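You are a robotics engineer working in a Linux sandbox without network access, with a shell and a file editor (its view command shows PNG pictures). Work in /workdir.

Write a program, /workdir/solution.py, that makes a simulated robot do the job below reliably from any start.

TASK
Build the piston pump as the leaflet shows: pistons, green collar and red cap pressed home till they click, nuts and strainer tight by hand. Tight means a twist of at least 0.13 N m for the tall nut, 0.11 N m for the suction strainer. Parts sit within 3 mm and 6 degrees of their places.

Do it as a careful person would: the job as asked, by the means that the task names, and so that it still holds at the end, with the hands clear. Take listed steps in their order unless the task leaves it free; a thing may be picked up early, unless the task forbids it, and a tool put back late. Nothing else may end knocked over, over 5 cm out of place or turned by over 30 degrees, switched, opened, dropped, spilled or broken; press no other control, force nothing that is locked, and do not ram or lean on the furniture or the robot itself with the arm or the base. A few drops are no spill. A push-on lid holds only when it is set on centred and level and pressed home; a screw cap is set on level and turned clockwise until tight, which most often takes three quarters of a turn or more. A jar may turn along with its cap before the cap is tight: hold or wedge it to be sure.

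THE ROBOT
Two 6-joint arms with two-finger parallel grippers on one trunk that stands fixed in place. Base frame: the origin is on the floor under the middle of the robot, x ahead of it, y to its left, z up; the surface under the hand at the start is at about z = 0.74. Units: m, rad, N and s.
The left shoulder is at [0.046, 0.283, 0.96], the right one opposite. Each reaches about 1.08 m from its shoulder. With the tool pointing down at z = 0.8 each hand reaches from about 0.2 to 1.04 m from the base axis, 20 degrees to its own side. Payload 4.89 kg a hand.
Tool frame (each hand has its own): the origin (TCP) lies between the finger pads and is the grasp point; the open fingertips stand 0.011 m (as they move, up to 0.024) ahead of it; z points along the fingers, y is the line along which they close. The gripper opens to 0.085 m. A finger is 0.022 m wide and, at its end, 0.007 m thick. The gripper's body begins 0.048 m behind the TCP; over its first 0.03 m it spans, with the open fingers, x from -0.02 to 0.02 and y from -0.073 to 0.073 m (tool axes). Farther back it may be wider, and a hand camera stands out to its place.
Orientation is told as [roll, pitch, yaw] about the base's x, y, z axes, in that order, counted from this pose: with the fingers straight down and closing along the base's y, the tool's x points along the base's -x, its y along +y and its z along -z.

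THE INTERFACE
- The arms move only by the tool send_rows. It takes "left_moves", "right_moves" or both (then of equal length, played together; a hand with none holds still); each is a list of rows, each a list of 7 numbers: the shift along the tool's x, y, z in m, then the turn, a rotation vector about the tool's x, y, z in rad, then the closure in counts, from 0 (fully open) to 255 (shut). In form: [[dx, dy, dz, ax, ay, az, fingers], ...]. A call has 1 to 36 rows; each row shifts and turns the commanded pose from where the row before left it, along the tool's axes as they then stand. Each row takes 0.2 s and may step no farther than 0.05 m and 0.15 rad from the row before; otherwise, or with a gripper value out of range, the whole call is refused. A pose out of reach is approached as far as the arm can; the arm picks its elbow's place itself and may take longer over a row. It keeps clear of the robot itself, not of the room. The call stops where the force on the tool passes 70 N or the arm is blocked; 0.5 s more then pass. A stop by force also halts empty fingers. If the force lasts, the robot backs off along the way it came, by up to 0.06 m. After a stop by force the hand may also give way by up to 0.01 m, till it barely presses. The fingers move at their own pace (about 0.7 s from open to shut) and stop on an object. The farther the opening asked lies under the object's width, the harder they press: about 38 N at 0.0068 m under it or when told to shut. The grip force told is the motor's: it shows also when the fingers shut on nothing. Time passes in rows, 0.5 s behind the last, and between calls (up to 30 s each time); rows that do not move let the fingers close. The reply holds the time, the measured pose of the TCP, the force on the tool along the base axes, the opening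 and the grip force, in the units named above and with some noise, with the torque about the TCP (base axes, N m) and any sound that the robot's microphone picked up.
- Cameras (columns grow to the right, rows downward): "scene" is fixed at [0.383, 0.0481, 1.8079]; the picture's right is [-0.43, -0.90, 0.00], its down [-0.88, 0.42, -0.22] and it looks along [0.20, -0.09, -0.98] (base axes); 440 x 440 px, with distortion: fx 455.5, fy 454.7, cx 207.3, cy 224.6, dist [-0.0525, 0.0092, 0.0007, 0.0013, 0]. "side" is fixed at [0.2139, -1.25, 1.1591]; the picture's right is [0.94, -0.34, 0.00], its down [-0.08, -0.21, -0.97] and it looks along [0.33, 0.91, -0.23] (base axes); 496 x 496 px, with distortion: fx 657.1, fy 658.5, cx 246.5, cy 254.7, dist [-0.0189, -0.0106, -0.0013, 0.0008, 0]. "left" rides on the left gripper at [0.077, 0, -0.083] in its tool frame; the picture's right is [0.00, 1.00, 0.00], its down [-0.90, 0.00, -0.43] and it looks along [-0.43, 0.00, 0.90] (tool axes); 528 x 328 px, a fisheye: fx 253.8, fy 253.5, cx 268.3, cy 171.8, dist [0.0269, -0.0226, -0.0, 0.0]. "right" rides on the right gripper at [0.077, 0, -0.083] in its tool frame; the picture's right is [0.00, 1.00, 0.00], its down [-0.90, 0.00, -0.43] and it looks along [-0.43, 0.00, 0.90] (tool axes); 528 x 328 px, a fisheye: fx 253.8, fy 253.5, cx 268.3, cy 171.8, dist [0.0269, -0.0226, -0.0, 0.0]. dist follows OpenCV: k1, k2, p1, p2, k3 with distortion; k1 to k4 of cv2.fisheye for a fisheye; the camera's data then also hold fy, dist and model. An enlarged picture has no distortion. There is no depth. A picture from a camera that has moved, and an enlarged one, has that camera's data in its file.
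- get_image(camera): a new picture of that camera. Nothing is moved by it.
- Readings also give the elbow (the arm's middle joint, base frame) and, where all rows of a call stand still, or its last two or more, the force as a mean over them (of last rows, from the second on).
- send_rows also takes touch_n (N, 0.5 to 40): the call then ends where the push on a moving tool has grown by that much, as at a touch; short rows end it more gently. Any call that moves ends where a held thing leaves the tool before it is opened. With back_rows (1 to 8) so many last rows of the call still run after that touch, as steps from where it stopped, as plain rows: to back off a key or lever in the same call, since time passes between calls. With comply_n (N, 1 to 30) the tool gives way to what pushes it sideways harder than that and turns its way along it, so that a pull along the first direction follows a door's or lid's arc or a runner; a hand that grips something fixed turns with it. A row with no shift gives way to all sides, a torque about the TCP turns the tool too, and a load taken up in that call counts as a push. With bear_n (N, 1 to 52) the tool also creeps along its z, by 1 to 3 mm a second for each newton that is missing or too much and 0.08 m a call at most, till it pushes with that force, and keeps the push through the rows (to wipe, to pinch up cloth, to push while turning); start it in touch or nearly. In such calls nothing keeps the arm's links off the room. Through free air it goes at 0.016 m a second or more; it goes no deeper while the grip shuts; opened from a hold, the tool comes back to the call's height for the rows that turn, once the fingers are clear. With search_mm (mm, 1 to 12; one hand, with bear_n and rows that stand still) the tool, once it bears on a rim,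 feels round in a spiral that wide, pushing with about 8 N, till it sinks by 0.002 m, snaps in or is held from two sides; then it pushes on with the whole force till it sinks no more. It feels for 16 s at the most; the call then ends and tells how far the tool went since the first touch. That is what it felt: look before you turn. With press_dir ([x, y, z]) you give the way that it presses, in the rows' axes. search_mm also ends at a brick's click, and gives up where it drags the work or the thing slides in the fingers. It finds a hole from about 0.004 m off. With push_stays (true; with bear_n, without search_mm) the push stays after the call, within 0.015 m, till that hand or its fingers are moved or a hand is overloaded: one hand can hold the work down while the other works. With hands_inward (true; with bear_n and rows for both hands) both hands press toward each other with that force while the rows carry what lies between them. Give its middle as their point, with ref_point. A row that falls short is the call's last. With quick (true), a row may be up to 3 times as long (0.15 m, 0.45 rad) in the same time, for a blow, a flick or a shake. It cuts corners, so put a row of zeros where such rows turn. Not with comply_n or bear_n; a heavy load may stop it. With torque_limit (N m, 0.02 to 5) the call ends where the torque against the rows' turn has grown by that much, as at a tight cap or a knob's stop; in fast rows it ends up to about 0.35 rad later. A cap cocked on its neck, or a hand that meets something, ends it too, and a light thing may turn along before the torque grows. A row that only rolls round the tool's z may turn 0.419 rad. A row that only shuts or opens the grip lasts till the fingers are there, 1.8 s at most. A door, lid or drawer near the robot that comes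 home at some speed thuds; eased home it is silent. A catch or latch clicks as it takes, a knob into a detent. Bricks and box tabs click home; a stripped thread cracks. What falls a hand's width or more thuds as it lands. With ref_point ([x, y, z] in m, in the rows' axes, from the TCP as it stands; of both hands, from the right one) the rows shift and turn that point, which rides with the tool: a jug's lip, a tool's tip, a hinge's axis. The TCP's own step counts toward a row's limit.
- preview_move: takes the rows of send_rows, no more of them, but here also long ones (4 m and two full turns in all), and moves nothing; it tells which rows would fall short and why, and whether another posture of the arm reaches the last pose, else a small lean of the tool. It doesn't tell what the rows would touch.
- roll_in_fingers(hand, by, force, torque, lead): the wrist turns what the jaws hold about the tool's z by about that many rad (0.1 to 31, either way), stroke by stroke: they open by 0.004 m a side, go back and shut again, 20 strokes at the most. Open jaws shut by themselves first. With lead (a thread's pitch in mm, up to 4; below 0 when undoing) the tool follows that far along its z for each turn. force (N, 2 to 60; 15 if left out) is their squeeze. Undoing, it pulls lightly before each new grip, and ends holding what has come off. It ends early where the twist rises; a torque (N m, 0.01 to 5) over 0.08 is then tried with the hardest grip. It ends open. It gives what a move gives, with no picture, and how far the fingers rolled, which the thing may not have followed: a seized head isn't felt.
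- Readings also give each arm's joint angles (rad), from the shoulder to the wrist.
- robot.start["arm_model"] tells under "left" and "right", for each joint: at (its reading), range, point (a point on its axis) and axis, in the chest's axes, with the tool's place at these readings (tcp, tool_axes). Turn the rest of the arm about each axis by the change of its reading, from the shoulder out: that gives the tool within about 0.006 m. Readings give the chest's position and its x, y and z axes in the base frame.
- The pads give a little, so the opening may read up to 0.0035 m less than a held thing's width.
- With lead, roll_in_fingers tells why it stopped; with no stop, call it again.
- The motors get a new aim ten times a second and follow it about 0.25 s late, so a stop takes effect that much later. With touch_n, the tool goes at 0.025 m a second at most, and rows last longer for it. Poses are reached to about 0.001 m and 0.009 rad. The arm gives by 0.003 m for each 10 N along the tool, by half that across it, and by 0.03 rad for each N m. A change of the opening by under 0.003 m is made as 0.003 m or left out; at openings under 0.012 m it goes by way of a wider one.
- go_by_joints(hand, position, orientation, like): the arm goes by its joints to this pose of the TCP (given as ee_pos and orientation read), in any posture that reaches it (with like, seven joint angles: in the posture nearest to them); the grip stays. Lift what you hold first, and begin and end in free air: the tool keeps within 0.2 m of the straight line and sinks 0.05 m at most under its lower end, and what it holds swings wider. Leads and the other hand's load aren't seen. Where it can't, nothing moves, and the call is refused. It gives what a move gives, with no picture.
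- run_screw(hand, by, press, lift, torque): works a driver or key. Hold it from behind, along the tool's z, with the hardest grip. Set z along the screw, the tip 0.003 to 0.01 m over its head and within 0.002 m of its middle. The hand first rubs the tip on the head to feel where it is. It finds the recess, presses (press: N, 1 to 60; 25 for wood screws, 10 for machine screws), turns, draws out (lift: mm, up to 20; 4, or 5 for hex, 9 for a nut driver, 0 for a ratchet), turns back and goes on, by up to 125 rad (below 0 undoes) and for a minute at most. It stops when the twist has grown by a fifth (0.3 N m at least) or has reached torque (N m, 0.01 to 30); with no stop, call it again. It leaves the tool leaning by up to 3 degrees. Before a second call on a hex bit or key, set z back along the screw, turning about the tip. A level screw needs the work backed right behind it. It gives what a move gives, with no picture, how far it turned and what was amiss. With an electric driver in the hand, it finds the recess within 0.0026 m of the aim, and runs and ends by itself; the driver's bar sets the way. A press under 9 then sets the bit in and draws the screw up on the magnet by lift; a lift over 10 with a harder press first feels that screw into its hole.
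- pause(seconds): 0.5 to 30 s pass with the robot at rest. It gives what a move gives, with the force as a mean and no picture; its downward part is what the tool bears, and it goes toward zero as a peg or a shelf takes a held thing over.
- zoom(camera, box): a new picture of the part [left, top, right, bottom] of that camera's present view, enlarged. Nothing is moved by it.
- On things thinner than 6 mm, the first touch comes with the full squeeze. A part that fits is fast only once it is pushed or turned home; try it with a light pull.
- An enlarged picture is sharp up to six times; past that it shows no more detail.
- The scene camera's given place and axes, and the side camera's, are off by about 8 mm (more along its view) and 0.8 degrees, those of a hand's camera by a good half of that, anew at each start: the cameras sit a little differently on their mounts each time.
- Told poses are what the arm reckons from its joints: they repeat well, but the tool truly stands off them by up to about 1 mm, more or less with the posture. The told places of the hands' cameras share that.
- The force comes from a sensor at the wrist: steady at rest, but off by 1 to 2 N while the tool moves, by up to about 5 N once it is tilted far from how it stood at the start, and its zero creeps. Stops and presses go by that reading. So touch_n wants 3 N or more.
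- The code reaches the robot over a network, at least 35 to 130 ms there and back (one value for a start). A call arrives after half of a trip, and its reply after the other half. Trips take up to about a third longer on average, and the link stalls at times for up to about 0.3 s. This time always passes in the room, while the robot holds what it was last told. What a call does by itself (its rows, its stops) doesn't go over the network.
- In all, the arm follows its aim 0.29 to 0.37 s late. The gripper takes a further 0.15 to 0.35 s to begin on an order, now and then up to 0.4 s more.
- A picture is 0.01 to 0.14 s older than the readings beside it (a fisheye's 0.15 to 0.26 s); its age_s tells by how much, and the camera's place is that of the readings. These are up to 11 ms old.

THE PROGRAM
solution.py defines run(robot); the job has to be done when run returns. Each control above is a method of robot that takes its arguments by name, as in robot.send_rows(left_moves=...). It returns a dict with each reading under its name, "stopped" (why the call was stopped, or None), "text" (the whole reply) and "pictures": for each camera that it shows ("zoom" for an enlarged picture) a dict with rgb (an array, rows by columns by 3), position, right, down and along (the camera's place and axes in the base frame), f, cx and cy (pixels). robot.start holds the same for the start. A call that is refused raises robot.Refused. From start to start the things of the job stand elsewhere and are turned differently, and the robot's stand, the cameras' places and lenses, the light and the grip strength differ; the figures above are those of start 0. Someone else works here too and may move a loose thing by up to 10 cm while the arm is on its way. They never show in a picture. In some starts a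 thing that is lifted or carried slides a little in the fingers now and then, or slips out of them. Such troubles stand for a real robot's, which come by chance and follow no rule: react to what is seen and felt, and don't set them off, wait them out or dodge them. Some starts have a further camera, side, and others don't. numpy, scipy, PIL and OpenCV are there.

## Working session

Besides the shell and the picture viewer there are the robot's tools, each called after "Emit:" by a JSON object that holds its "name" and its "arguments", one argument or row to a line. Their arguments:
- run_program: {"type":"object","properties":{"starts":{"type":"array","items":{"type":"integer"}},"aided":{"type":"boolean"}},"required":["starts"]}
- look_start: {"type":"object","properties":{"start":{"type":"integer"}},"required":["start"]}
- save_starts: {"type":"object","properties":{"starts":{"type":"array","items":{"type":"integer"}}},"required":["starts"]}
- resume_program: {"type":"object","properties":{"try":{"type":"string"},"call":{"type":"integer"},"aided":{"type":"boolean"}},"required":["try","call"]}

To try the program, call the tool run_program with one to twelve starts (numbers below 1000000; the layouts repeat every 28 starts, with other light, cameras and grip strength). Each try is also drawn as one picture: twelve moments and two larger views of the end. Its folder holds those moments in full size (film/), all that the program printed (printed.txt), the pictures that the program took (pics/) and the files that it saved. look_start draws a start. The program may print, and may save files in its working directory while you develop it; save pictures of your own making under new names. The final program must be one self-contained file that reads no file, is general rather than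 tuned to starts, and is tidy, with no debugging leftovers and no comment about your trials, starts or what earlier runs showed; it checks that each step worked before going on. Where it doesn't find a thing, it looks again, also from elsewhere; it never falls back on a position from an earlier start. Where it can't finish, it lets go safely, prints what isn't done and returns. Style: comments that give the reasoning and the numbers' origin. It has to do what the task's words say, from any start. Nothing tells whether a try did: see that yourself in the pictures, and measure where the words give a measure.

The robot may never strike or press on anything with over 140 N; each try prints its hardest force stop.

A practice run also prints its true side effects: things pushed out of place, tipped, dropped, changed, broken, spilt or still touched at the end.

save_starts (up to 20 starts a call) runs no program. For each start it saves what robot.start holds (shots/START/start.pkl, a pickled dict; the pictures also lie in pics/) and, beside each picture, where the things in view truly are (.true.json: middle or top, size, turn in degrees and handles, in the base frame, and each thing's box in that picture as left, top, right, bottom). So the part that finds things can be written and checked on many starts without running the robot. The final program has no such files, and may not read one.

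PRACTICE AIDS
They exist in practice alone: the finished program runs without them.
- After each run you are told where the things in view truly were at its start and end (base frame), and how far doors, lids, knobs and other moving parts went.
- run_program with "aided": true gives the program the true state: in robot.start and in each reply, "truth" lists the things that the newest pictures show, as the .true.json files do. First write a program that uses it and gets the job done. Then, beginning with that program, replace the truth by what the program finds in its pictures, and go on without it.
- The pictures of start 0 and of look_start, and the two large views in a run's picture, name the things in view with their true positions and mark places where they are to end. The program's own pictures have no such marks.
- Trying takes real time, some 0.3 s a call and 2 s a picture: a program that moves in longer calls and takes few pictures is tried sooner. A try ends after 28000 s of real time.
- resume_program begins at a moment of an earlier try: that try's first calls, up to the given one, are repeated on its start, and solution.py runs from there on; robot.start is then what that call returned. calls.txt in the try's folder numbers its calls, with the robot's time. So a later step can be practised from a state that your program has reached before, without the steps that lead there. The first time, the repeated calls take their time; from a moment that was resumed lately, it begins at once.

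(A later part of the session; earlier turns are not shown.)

```bash
cd /workdir && cat src/a_geometry.py src/b_parts.py
```

```text
"""Builds the piston pump in the order of its leaflet.

Each hand camera is first calibrated on the pump's housing. Every part is then found by fitting a
model of its edges to enlarged pictures, picked, measured again between the fingers, put in its place
by feel, and checked there before the next one is fetched.

Lengths are in mm and angles in rad, except at the robot's interface. A pose is a 4 x 4 matrix in the
base frame. The parts' dimensions were measured from pictures taken from several sides.
"""
from itertools import islice, product

import cv2
import numpy as np
from scipy.optimize import least_squares
from scipy.spatial import cKDTree
from scipy.spatial.transform import Rotation

DEG = np.pi / 180
UP = np.array([0., 0., 1.])


# ---------------------------------------------------------------------------------------- poses

def pose(at=(0, 0, 0), yaw=0., pitch=0., roll=0.):
    matrix = np.eye(4)
    matrix[:3, :3] = Rotation.from_euler("xyz", [roll, pitch, yaw]).as_matrix()
    matrix[:3, 3] = at
    return matrix


def nudge(six):
    """The pose of a small shift (first three numbers) and turn (last three, a rotation vector)."""
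    matrix = np.eye(4)
    matrix[:3, :3] = cv2.Rodrigues(np.asarray(six[3:], float))[0]
    matrix[:3, 3] = six[:3]
    return matrix


def inverse(frame):
    return np.linalg.inv(frame)


def apply(frame, points):
    return np.asarray(points, float) @ frame[:3, :3].T + frame[:3, 3]


def origin(frame):
    return frame[:3, 3].copy()


def shifted(frame, by):
    return pose(by) @ frame


def yaw_of(frame):
    return np.arctan2(frame[1, 0], frame[0, 0])


def tilt_of(frame):
    return np.arccos(np.clip(frame[2, 2], -1, 1))


def wrap(angle, period=2 * np.pi):
    return (angle + period / 2) % period - period / 2


def polar(radius, angle, z=0.):
    return np.array([radius * np.cos(angle), radius * np.sin(angle), z])


def length(vector):
    return float(np.linalg.norm(vector))


def span(reach, step):
    """Evenly spaced values from -reach to reach, with 0 among them."""
    count = int(round(reach / step))
    return np.arange(-count, count + 1) * step


def grid(reach, step, axes=((1, 0, 0), (0, 1, 0))):
    """Shifts that fill a disc in the plane of two axes."""
    a, b = (v.ravel() for v in np.meshgrid(span(reach, step), span(reach, step)))
    return (np.c_[a, b] @ np.asarray(axes, float))[np.hypot(a, b) <= reach + step / 2]


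# --------------------------------------------------------------------------------------- shapes

class Shape:
    """What a camera can see of a thing: its edges, and the solids that may hide them."""
    SKIN = 0.3                                   # solids are this much thinner than their edges
    RAY = np.geomspace(0.7, 130, 30)             # where a line of sight is tested for solids

    def __init__(self, spacing=2.):
        self.spacing = spacing
        self.points, self.tangents = np.zeros((0, 3)), np.zeros((0, 3))
        self.walls, self.solids = [], []

    def _add(self, points, tangents):
        self.points = np.vstack([self.points, points])
        self.tangents = np.vstack([self.tangents, tangents])
        return self

    def _segment(self, a, b):
        a, b = np.asarray(a, float), np.asarray(b, float)
        count = max(2, int(length(b - a) / self.spacing))
        share = (np.arange(count)[:, None] + 0.5) / count
        return a + (b - a) * share, np.tile((b - a) / length(b - a), (count, 1))

    def line(self, a, b):
        return self._add(*self._segment(a, b))

    def circle(self, radius, z, at=(0, 0), frame=np.eye(4), flutes=0, depth=0.):
        a = np.linspace(0, 2 * np.pi, max(14, int(2 * np.pi * radius / self.spacing)), endpoint=False)
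        points, ahead = (np.c_[at[0] + r * np.cos(b), at[1] + r * np.sin(b), np.full(len(a), z)]
                         for b in (a, a + 1e-4) for r in [radius * (1 - depth * np.sin(flutes * b / 2) ** 2)])
        tangents = (ahead - points) / np.linalg.norm(ahead - points, axis=1)[:, None]
        return self._add(apply(frame, points), tangents @ frame[:3, :3].T)

    def arcs(self, *circles):
        """The upper parts of circles (radius, z) round a thing that lies with its x down."""
        for radius, z in circles:
            angles = np.pi + span(0.8, self.spacing / radius)
            self._add([polar(radius, angle, z) for angle in angles], [polar(1, angle + np.pi / 2) for angle in angles])
        return self

    def flanks(self, *stretches):
        """Outlines (radius, from z, to z) round the z axis."""
        self.walls += [(np.zeros(2), *stretch) for stretch in stretches]
        return self

    def polygon(self, corners, z, rounding=0.):
        """The sides of a polygon, without their ends where the corners are rounded."""
        corners = np.c_[corners, np.full(len(corners), z)]
        for a, b in zip(corners, np.roll(corners, -1, axis=0)):
            trim = (b - a) / length(b - a) * rounding
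            self.line(a + trim, b - trim)
        return self

    def drum(self, profile, at=(0, 0), bore=0., outline=True):
        """A turned solid; the profile is a list of (radius, z), rising."""
        radii, heights = np.array(profile, float).T

        def inside(p):
            r = np.hypot(p[..., 0] - at[0], p[..., 1] - at[1])
            return ((p[..., 2] > heights[0] + self.SKIN) & (p[..., 2] < heights[-1] - self.SKIN)
                    & (r < np.interp(p[..., 2], heights, radii) - self.SKIN) & (r >= bore + self.SKIN * (bore > 0)))
        self.solids.append(inside)
        if outline:
            self.walls += [(np.array(at, float), r0, z0 + 0.5, z1 - 0.5)
                           for (r0, z0), (r1, z1) in zip(profile, profile[1:]) if r0 == r1 and z1 - z0 > 3]
        return self

    def prism(self, corners, z0, z1):
        """A convex upright solid; the corners run anticlockwise."""
        corners = np.asarray(corners, float)
        sides = np.roll(corners, -1, axis=0) - corners
        normals = np.c_[sides[:, 1], -sides[:, 0]] / np.linalg.norm(sides, axis=1)[:, None]
        limits = (normals * corners).sum(axis=1) - self.SKIN
        self.solids.append(lambda p: (p[..., 2] > z0 + self.SKIN) & (p[..., 2] < z1 - self.SKIN)
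                           & (p[..., :2] @ normals.T < limits).all(axis=-1))
        return self

    def contains(self, points):
        return sum([inside(points) for inside in self.solids], np.zeros(points.shape[:-1])) > 0

    def seen(self, frame, view, others=()):
        """The edges that the view can show when the thing stands at frame: points and tangents in the
        thing's own axes. others lists the (shape, pose) of things that may be in the way."""
        eye = apply(inverse(frame), view.eye)
        parts = [(self.points, self.tangents)]
        for at, radius, z0, z1 in self.walls:
            dx, dy = eye[:2] - at
            if np.hypot(dx, dy) > 2 * radius:
                half = np.arccos(radius / np.hypot(dx, dy))
                for angle in np.arctan2(dy, dx) + np.array([-half, half]):
                    parts.append(self._segment(polar(radius, angle, z0) + [*at, 0], polar(radius, angle, z1) + [*at, 0]))
        points, tangents = (np.vstack(column) for column in zip(*parts))
        sight = (eye - points) / np.linalg.norm(eye - points, axis=1)[:, None]
        rays = points[:, None] + sight[:, None] * self.RAY[:, None]
        hidden = self.contains(rays).any(axis=1) | (np.abs((sight * tangents).sum(axis=1)) > 0.97)
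        for shape, where in [*others, *view.fingers]:
            hidden |= shape.contains(apply(inverse(where) @ frame, rays)).any(axis=1)
        shown = ~hidden & view.holds(apply(frame, points))
        return points[shown], tangents[shown]


def rectangle(x0, x1, y0, y1):
    return [(x0, y0), (x1, y0), (x1, y1), (x0, y1)]


def hexagon(across_flats, at=(0, 0)):
    return [polar(across_flats / np.sqrt(3), k * 60 * DEG)[:2] + at for k in range(6)]


def tip_depth(opening):
    """How far the fingertips stand ahead of the TCP: they swing on 57.5 mm links whose pivots lie
    5.7 mm outside the pads of the shut gripper; 11 mm when open, 24.5 mm at the most."""
    return np.sqrt(57.5 ** 2 - (opening / 2 - 5.7) ** 2) - 33.0


def finger_shape(opening):
    """The fingers in the hand's axes (x ahead, z up): pads, their backs, and the links above them."""
    shape, tip = Shape(), -tip_depth(opening)
    for side in (-1, 1):
        for half_width, inner, outer, z0, z1 in ((11.8, -0.4, 8.5, tip - 0.8, tip + 40), (9, 0, 15, tip + 8, tip + 45),
                                                 (21, -1.5, 45, tip + 36, 90)):
            y0, y1 = sorted([side * (opening / 2 + inner), side * (opening / 2 + outer)])
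            shape.prism(rectangle(-half_width, half_width, y0, y1), z0, z1)
    return shape


# --------------------------------------------------------------- the fixtures, and the pump's plan
# The housing's axes: origin on the bench under its middle, x towards the element of the leaflet's step 4.

DECK = 34.                                       # the housing's top, over the bench
SEAT = 27.                                       # the floor of the main bearing's seat
STUD_CIRCLE, STUD_TOP = 55., 99.
STUD_ANGLES = np.array([60, -60, 192]) * DEG     # uneven, so that the ring fits one way only
ELEMENT_ANGLES = np.array([0, 120, -120]) * DEG
DOWEL_CIRCLE, DOWEL_SPACING = 59.5, 17.


def housing_shape():
    shape = Shape(spacing=4.)
    shape.polygon(rectangle(-91, 91, -91, 91), 7.3, rounding=12).prism(rectangle(-91, 91, -91, 91), 0, 7.3)
    shape.prism(rectangle(-72, 72, -72, 72), 7, 15.2)
    for x, y in rectangle(-62, 62, -62, 62):
        shape.circle(4.1, 15.2, (x, y))
    shape.circle(70, DECK).drum([(71, 15), (71, DECK - 1), (70, DECK)], bore=21.2, outline=False)
    shape.circle(22.15, DECK).circle(11.15, SEAT - 0.7)
    for angle in STUD_ANGLES:
        at = polar(STUD_CIRCLE, angle)[:2]
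        shape.drum([(4.87, DECK + 8), (4.87, STUD_TOP - 18), (5, STUD_TOP)], at).circle(4.2, STUD_TOP, at)
    for angle in ELEMENT_ANGLES:
        for side in (-1, 1):
            at = apply(pose(yaw=angle), [DOWEL_CIRCLE, side * DOWEL_SPACING / 2, 0])[:2]
            shape.drum([(2.96, DECK + 2), (2.96, DECK + 15)], at).circle(2, DECK + 16, at)
    return shape


HOUSING = housing_shape()

# The leaflet is an A3 card that leans back by 30 degrees. Its axes: origin in the middle of its foot, x to the rear.
CARD_HALF, CARD_TOP, CARD_LEAN = 210., 257., np.tan(30 * DEG)
CARD = (Shape(8.).line((0, -CARD_HALF, 0), (0, CARD_HALF, 0))
        .line((0, -CARD_HALF, 0), (120 * CARD_LEAN, -CARD_HALF, 120)).line((0, CARD_HALF, 0), (120 * CARD_LEAN, CARD_HALF, 120)))


# ------------------------------------------------------------------------------ the loose parts
# A part's axes: origin in the middle of its foot, z up as it sits in the pump.

def loop(radius, z, count=12):
    return np.array([polar(radius, k * 2 * np.pi / count, z) for k in range(count)])


def crest(*stretches):
    """Points along the upper side of a part that lies with its x down; each stretch is (radius, from z, to z)."""
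    return np.array([polar(radius, np.pi + angle, z) for radius, z0, z1 in stretches
                     for angle in span(0.3, 0.3) for z in np.linspace(z0, z1, 6)])


def lying(height, dip=0., roll=0., period=2 * np.pi):
    """The rest of a part on its side, x down: its foot's middle so high, its top lower by so many degrees."""
    return pose((0, 0, height), pitch=(90 + dip) * DEG) @ pose(yaw=roll * DEG), period


def upside_down(height, period=0.):
    return pose((0, 0, height), pitch=np.pi), period


class Look:
    """What a part shows from above: edges, and patches, the (points, colours) that tell it from things of a
    like outline. Where flanks mirror the mat, only the share clarity of the usual edges shows."""

    def __init__(self, shape, patches, clarity=1.):
        self.shape, self.patches, self.clarity = shape, patches, clarity


class Kind:
    """A sort of part. period is the turn after which it looks the same (0 if it is round), reversible whether
    its ends are alike; paint lists its patches when it stands, side is its Look when it does not. rests lists
    the (pose, period) in which it may have been laid out, standing first if it does, and falls those it takes
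    only by mishap; from the first rest it is ready to be fitted."""

    def __init__(self, name, count, radius, height, shape, paint, period=0., reversible=False, side=None,
                 stands=True, rests=(), falls=(), clarity=1.):
        self.name, self.count, self.radius, self.height = name, count, radius, height
        self.shape, self.period, self.reversible = shape, period, reversible
        self.top = Look(shape, paint, clarity)
        self.side = side or self.top
        self.rests, self.falls = [(np.eye(4), period)] * stands + list(rests), list(falls)
        self.middle = np.array([0, 0, height / 2])
        self.colours = " ".join(colours for _, colours in self.top.patches[:1] + self.side.patches[:1])

    def look(self, frame):
        return self.side if tilt_of(frame) > 60 * DEG else self.top

    def quarter_turns(self, frame):
        """How many it takes from this attitude to the first rest."""
        tilt = min(tilt_of(frame), np.pi - tilt_of(frame)) if self.reversible else tilt_of(frame)
        return abs(tilt - tilt_of(self.rests[0][0])) / (90 * DEG)


def element_shape():
    """x points away from the pump's middle: the port is near the inner face, which has the bore."""
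    shape = Shape().prism(rectangle(-15.9, 15.9, -15, 15), 0, 25.2).prism(rectangle(-15.1, 15.1, -14.2, 14.2), 0, 26)
    shape.polygon(rectangle(-15.9, 15.9, -15, 15), 25.2, rounding=2.5)
    shape.polygon(rectangle(-15.1, 15.1, -14.2, 14.2), 26, rounding=2.5)
    shape.spacing = 1.
    shape.circle(6.2, 26, PORT).circle(5.2, 0, frame=pose(BORE, pitch=90 * DEG))
    for side in (-1, 1):
        shape.circle(3.6, 26, (DOWELS_AT, side * DOWEL_SPACING / 2)).circle(3.25, 25.6, (DOWELS_AT, side * DOWEL_SPACING / 2))
    return shape


def element_side():
    shape = element_shape()
    for side in (-1, 1):
        shape.circle(4.25, 0, (DOWELS_AT, side * DOWEL_SPACING / 2)).circle(3.25, 1, (DOWELS_AT, side * DOWEL_SPACING / 2))
    shape.spacing = 2.
    shape.polygon(rectangle(-15.9, 15.9, -15, 15), 0.8, rounding=2.5).polygon(rectangle(-15.1, 15.1, -14.2, 14.2), 0, rounding=2.5)
    for x, y in rectangle(-15.65, 15.65, -14.75, 14.75):
        shape.line((x, y, 1), (x, y, 25))
    return Look(shape, [(loop(8, 13), "grey dark")], 0.9)


def camshaft_shape():
    """x points to the cam's high side."""
    cam = (THROW, 0)
    shape = Shape(1.5).drum([(10, 0), (10, 22)], outline=False).drum([(15.5, 22), (15.5, 24)], cam).circle(15.5, 24, cam)
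    shape.drum([(12.3, 24), (12.3, 36.9), (11.1, 38.1)], cam).circle(11.1, 38.1, cam).circle(12.3, 36.9, cam)
    return shape.drum([(7, 38), (7, 62.8), (5.8, 64)]).circle(5.8, 64).circle(7, 62.8)


def camshaft_side():
    shape = camshaft_shape().drum([(10, 1), (10, 22)]).circle(10, 1.2).circle(15.5, 22, (THROW, 0)).circle(7, 41.5).circle(7, 42.6)
    return Look(shape, [(loop(4, z), "grey dark") for z in (11, 31, 53)], 0.7)


def camshaft_fall(roll):
    """It rests on the shaft's end and on the flange, whose rim lies off the axis as the cam does."""
    rim = 15.5 + THROW * np.cos(roll * DEG)
    dip = np.arctan((rim - 7) / 39)
    return lying(rim * np.cos(dip) + 24 * np.sin(dip), dip / DEG, roll)


def ring_shape():
    """x points to the brass nipple."""
    shape = Shape(4.).drum([(66, 0), (66, 12)], bore=27, outline=False).circle(65.6, 12).circle(27.2, 12)
    shape.spacing = 1.2                          # the small features alone tell how it is turned
    for angle in STUD_ANGLES:
        shape.circle(5.6, 12, polar(STUD_CIRCLE, angle))
    shape.drum([(5.9, 12), (5.9, 20), (4.7, NIPPLE[2])], NIPPLE[:2]).circle(4.7, NIPPLE[2], NIPPLE).circle(11, 12, NIPPLE)
    shape.drum([(10.5, 12), (10.5, 16.6), (6, 16.7), (6, 28), (4.8, OUTLET[2])], OUTLET[:2], outline=False)
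    return shape.circle(4.8, OUTLET[2], OUTLET)


def nut_shape():
    shape = Shape(1.).prism(hexagon(16.9), 0, 10.7).drum([(8.5, 0), (8.5, 10.7), (7.65, 12)], bore=5.5, outline=False)
    return shape.polygon(hexagon(15.3), 12, 1).polygon(hexagon(16.9), 10.7, 1).circle(5.8, 12).circle(5.35, 11)


def nut_side():
    shape = nut_shape().polygon(hexagon(16.9), 1.3, 1)
    for x, y in hexagon(16.9):
        shape.line((x, y, 2), (x, y, 10))
    return Look(shape, [(apply(pose(yaw=-30 * DEG), crest((8.45, 2.5, 9.5))), "grey dark")], 0.7)


def piston_body():
    """z runs from the head's face to the tip of the stem, of whose 8 mm only the middle 6.8 shine."""
    return Shape(0.8).drum([(7, 0), (7, 2.7), (6.3, 2.8), (6.3, 12), (3.4, 12.1), (3.4, 26)], outline=False).circle(7, 0)


def piston_shape():
    shape = piston_body().circle(3.15, 26).circle(4, 25.2).circle(5, 12)
    return shape.circle(6.4, 11.5).circle(6.5, 8.8).circle(6.5, 6.2)             # the spring's coils


def piston_side():
    shape = piston_body().arcs((7, 2.7), (6.5, 4), (6.5, 6.5), (6.5, 9), (6.5, 11.3), (4, 25.3)).flanks((3.4, 14, 24.5), (6.4, 1, 11))
    return Look(shape, [(crest((6.3, 4, 11)), "brass"), (crest((4, 16, 24)), "grey dark")], 0.65)


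def tube_shape():
    shape = Shape(1.).drum([(4, 0), (5, 1), (5, 8), (7.5, 8.01), (7.5, 22), (5, 22.01), (5, 29), (4, 30)])
    for radius, z in ((4, 0), (5, 3.2), (5, 4.8), (7.5, 8)):      # end, O-ring and shoulder; both ends are alike
        shape.circle(radius, z).circle(radius, 30 - z)
    return shape


def cap_shape():
    shape = Shape(0.8).circle(6.2, 0)            # the hole alone tells that it is upside down
    shape.spacing = 1.5
    return shape.drum([(10, 0), (10, 14), (9, 15)]).circle(10, 14).circle(10, 0)


def strainer_shape():
    """A fluted foot with the hole, the mesh, and the lid."""
    shape = Shape(0.8).circle(6.5, 0)
    shape.spacing = 2.
    shape.drum([(16.7, 0), (16.7, 12), (16.3, 12.1), (16.3, 33.8), (17, 33.9), (17, 36.8), (16.2, 37.5)])
    return shape.circle(17, 36.8).circle(17, 33.9).circle(16.3, 12).circle(16.7, 0)


def tray_shape():
    """Its three pegs stand along the side at -x."""
    shape = Shape(3.).polygon(rectangle(-75, 75, -73, 73), TRAY_TOP, rounding=3).prism(rectangle(-75, 75, -73, 73), 0, TRAY_TOP)
    for y in (-48, 0, 48):
        shape.circle(7.5, PEG_SHOULDER, (-52, y)).circle(4.2, PEG_TOP, (-52, y)).circle(5.2, TRAY_TOP, (48, y))
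    return shape.circle(10.3, TRAY_TOP, (-4, 42))


def bearing_shape(radius, height, edges):
    shape = Shape().drum([(radius, 0), (radius, height - 0.7), (edges[0], height)], bore=edges[-1], outline=False)
    for edge in edges:
        shape.circle(edge, height)
    return shape


PORT, BORE, DOWELS_AT = np.array([-6.9, 0, 26]), np.array([-15.9, 0, 14]), 8.6      # on an element
THROW = 2.                                       # the cam's middle lies this far off the shaft's
NIPPLE, OUTLET = np.array([47, 0, 21.1]), np.array([-27.8, 38.1, 29.1])      # their tops, on the ring
TRAY_TOP, PEG_SHOULDER, PEG_TOP, RACK_TOP = 16., 24., 30., 27.7
SLOTS = {y: pose((-20.2, y, 16.8), pitch=87 * DEG) for y in (-46, 0, 46)}    # in the rack; the pistons droop by 3 degrees

MAIN_BEARING = Kind("main bearing", 1, 21, 12, bearing_shape(21, 12, (20.2, 17.9, 12.3, 10)),
                    [(loop(15, 12), "dark"), (loop(19.1, 12), "grey")], reversible=True)
CAM_BEARING = Kind("cam bearing", 1, 19, 14, bearing_shape(19, 14, (18.5, 17.1, 13.8, 12.5)),
                   [(loop(15.4, 14), "orange brass")], reversible=True)      # from afar its thin seal looks paler
ELEMENT = Kind("pump element", 3, 21, 26, element_shape(), [(loop(11.5, 26)[[0, 3, 4, 8, 9]], "grey")], 2 * np.pi, side=element_side(),
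               falls=[upside_down(26, 2 * np.pi), *[lying(15 if roll % 180 else 15.9, roll=roll) for roll in range(0, 360, 90)]])
CAMSHAFT = Kind("camshaft", 1, 17.5, 64, camshaft_shape(), [(loop(3, 64), "grey")], 2 * np.pi, side=camshaft_side(),
                falls=[camshaft_fall(roll) for roll in range(0, 360, 45)])
COLLAR = Kind("green collar", 1, 17, 8,
              Shape(1.1).drum([(16.5, 0), (16.5, 8)], bore=7, outline=False)
              .circle(16.5, 8, flutes=20, depth=0.03).circle(7.3, 7.2, flutes=20, depth=0.03), [(loop(12, 8), "green")], 18 * DEG, True)
TUBE = Kind("transfer tube", 3, 7.5, 30, tube_shape(), [(loop(4, 15), "brass")], reversible=True, rests=[lying(7.5, period=np.pi)],
            side=Look(tube_shape(), [(crest(stretch), "brass") for stretch in ((7.5, 9, 21), (5, 1, 7), (5, 23, 29))], 0.65))
RING = Kind("collector ring", 1, 66, 29, ring_shape(), [(loop(32, 12), "grey")], 2 * np.pi)
NUT = Kind("tall nut", 3, 10, 12, nut_shape(), [(loop(6.8, 12), "grey")], 60 * DEG, True, nut_side(), falls=[lying(8.45, roll=30)],
           rests=[(pose((0, 0, PEG_SHOULDER - TRAY_TOP)), 60 * DEG)]
           + [(pose((0, 0, 5), pitch=35 * DEG) @ pose(yaw=turn), 2 * np.pi) for turn in (0, 30 * DEG)])
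CAP = Kind("red cap", 1, 10, 15, cap_shape(), [(loop(5, 15), "red")], falls=[lying(10), upside_down(15)],
           side=Look(cap_shape().circle(10, 12.5).circle(9, 15.7), [(loop(4, 7.5), "red")], 0.8))
STRAINER = Kind("suction strainer", 1, 17, 37.5, strainer_shape(), [(loop(10, 37.5), "dark")], falls=[lying(16.7), upside_down(37.5)],
                side=Look(strainer_shape(), [(loop(10, 19), "dark grey"), (loop(5, 5), "dark")], 0.8), clarity=0.88)
PISTON = Kind("sprung piston", 3, 7, 26, piston_shape(), [(loop(5.7, 11), "brass"), (loop(1.5, 26), "grey dark")], side=piston_side(),
              stands=False, rests=[lying(7, 1)], falls=[(np.eye(4), 0.)], clarity=0.7)
BAR = rectangle(-8, 8, -68.2, 68.2)              # the rack's x runs into its holes
RACK = Kind("piston rack", 1, 70, RACK_TOP, Shape(3.).prism(BAR, 0, RACK_TOP).polygon(BAR, RACK_TOP),
            [(np.array([(0, y, RACK_TOP) for y in span(60, 10)]), "blue")], np.pi)
TRAY = Kind("nuts' tray", 1, 75, TRAY_TOP, tray_shape(), [(loop(35, TRAY_TOP), "blue")], 2 * np.pi)
KINDS = [TRAY, RACK, MAIN_BEARING, ELEMENT, PISTON, CAMSHAFT, CAM_BEARING, COLLAR, TUBE, RING, NUT, CAP, STRAINER]
```

```bash
cd /workdir && grep -n "search_mm" runs/0[2-3]*/log.txt | cut -c1-330 | tail -20; cat sm.sh; cat lg.sh
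```

```text
runs/020_start3/log.txt:277:569  right=8 bear_n=9 search_mm=3.5 press_dir=[-0. -0.  1.] c=255 | t1033 at[-26.7  39.4 121.2  -0.1   0.1  -0.5] err[ 0.   0.1 -9. ] F[-0.4  1.2  2. ] Tq[-0.26  0.04 -0.03] w19.9 f34.4 || the right tool went since the first touch: [0.0002, 0.0003, -0.0011] / heard: snap / stopped in row 8 (right hand
runs/021_start11/log.txt:271:204  right=8 bear_n=9 search_mm=3.5 press_dir=[-0.97 -0.    0.25] c=255 | t347 at[ 15.7   3.7  66.6   3.1 -11.4 -12.5] err[15.2 -0.9 -0.2] F[-3.5  0.6  0.6] Tq[-0.01 -0.04  0.01] w13.7 f30.6 || the right tool went since the first touch: [0.0124, -0.001, 0.0] / stopped in row 8 (right hand): it sank a
runs/022_start11/log.txt:234:177  right=8 bear_n=9 search_mm=3.5 press_dir=[ 0.03 -0.    1.  ] c=255 | t307 at[-25.4 -44.4  69.6 -30.1  -1.1   0.5] err[ -2.    1.2 -16.4] F[1.  0.  1.1] Tq[0.05 0.09 0.01] w31.9 f30.4 || the right tool went since the first touch: [-0.002, 0.0009, -0.0165] / stopped in row 8 (right hand): it sank 
runs/024_start39/log.txt:162:124  right=8 bear_n=9 search_mm=3.5 press_dir=[-0. -0.  1.] c=255 | t230 at[-28.3  47.2  69.8 120.   -0.3  -0.7] err[ -0.8  -1.2 -13.3] F[ 1.   0.3 -1.8] Tq[ 0.   -0.06  0.  ] w30.0 f35.3 || the right tool went since the first touch: [-0.0008, -0.0011, 0.0002] / stopped in row 8 (right hand): it sank
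runs/026_start49/log.txt:174:135  left=8 bear_n=9 search_mm=3.5 press_dir=[-0.  0.  1.] c=255 | t246 at[ 1.1 -0.1 55.8  1.1  1.  -0. ] err[ 0.  -0.5 -4.2] F[-1.3 -0.2  2.6] Tq[ 0.07  0.06 -0.01] w41.6 f36.0 || the left tool went since the first touch: [0.0006, -0.0004, -0.0039] / stopped in row 8 (left hand): it sank and bears a
runs/029_start56/log.txt:900:707  right=8 bear_n=9 search_mm=3.5 press_dir=[0. 0. 1.] c=255 | t1316 at[-25.9  37.6 121.3   0.5   0.8   0.2] err[ 1.3 -0.4 -8.2] F[-1.8 -1.1  0.7] Tq[ 0.07 -0.08  0.01] w19.9 f31.5 || the right tool went since the first touch: [0.0012, -0.0003, 0.0002] / stopped in row 8 (right hand): it sank and b
runs/030_start46/log.txt:903:710  right=8 bear_n=9 search_mm=3.5 press_dir=[-0.  0.  1.] c=255 | t1296 at[-25.8  37.3 121.5   0.    0.5  -0.3] err[ 1.  -0.2 -8.5] F[ 1.2 -1.1  0.8] Tq[0.13 0.16 0.  ] w19.9 f32.3 || the right tool went since the first touch: [0.0015, -0.0001, 0.0002] / stopped in row 8 (right hand): it sank and b
runs/032_start65/log.txt:177:138  right=8 bear_n=9 search_mm=3.5 press_dir=[-0. -0.  1.] c=255 | t231 at[-29.9  48.9  70.2 120.2   0.1  -0.7] err[ -1.1  -0.9 -12.9] F[-0.3  1.4 -1.7] Tq[-0.06 -0.03 -0.01] w30.0 f36.1 || the right tool went since the first touch: [-0.0012, -0.001, 0.0004] / stopped in row 8 (right hand): it sank 
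runs/032_start65/log.txt:598:455  right=8 bear_n=9 search_mm=3.5 press_dir=[-0. -0.  1.] c=255 | t733 at[-26.7  37.7  99.1  35.4   0.4  -0.4] err[  0.2   1.2 -22.3] F[-0.5  0.5 -2.1] Tq[-0.07 -0.05  0.01] w40.8 f35.0 || the right tool went since the first touch: [0.0004, 0.001, -0.0002] / stopped in row 8 (right hand): it sank a
runs/032_start65/log.txt:892:703  right=8 bear_n=9 search_mm=3.5 press_dir=[0. 0. 1.] c=255 | t1210 at[-25.9  37.8 120.3  -0.2   0.1  -0.1] err[  1.4  -0.1 -10.6] F[0.  1.6 0.8] Tq[-0.23 -0.18 -0.04] w20.1 f35.6 || the right tool went since the first touch: [0.0017, 0.0, -0.0107] / heard: snap / stopped in row 8 (right hand): it
runs/034_start34/log.txt:611:463  right=8 bear_n=9 search_mm=3.5 press_dir=[0.   0.01 1.  ] c=255 | t774 at[ 43.5  15.2 100.5 -71.4  -1.   -0.5] err[  0.8  -0.1 -23.2] F[-0.8 -1.  -1. ] Tq[ 0.   -0.14 -0.02] w40.7 f36.5 || the right tool went since the first touch: [0.0005, -0.0001, -0.0233] / stopped in row 8 (right hand): it s
runs/036_start38/log.txt:438:335  right=8 bear_n=9 search_mm=3.5 press_dir=[-0.  0.  1.] c=255 | t567 at[ 1.8 -1.1 81.8  0.2 -0.2 -0. ] err[  1.4  -0.7 -22.5] F[1.3 1.7 8. ] Tq[-0.08  0.01  0.  ] w32.8 f37.3 || the right tool went since the first touch: [0.0008, -0.0009, -0.0003] EXTRA [('the right tool went since the first touc
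#!/bin/bash
for r in "$@"; do echo "== $r"; grep -E "PRINT|left the tool|SLID|STRAY|<tighten>|thud|crack" runs/$r/log.txt | sed 's/np.float64//g' | cut -c1-170; echo -n "tamp: "; grep "<tamp>" runs/$r/log.txt | sed -E "s/np.float64//g; s/.*\('([a-z]+) ?([a-z]*)', ([-0-9.]+), '(.*)'\)/\2\1:\3:\4/" | sed -E 's/:[^:]*snap[^:]*$/:S/' | tr '\n' ' '; echo; done
#!/bin/bash
# lg.sh run from to  (checkpoints)
sed -n "/checkpoint $2 /,/checkpoint $3 /p" /workdir/runs/$1/log.txt | grep -v -E "^[0-9]+ (pause|zoom)" | sed -E -e 's/(left|right) joints allow[^]]*\]//' -e "s/EXTRA \[\(.(left|right)(_mean| joints).*//" -e 's/send_rows //' -e 's/the force on the tool changed by as much as was asked; the commanded pose now lies on the row.s line, as far along as the tool got/TOUCH/' -e 's/; the commanded pose is now the measured one//' -e 's/ \((left|right) hand\)//' -e 's/ +/ /g' -e 's/\[ /[/g' -e 's/ \]/]/g' -e 's/\|\| *$//' | cut -c1-${W:-260}
```

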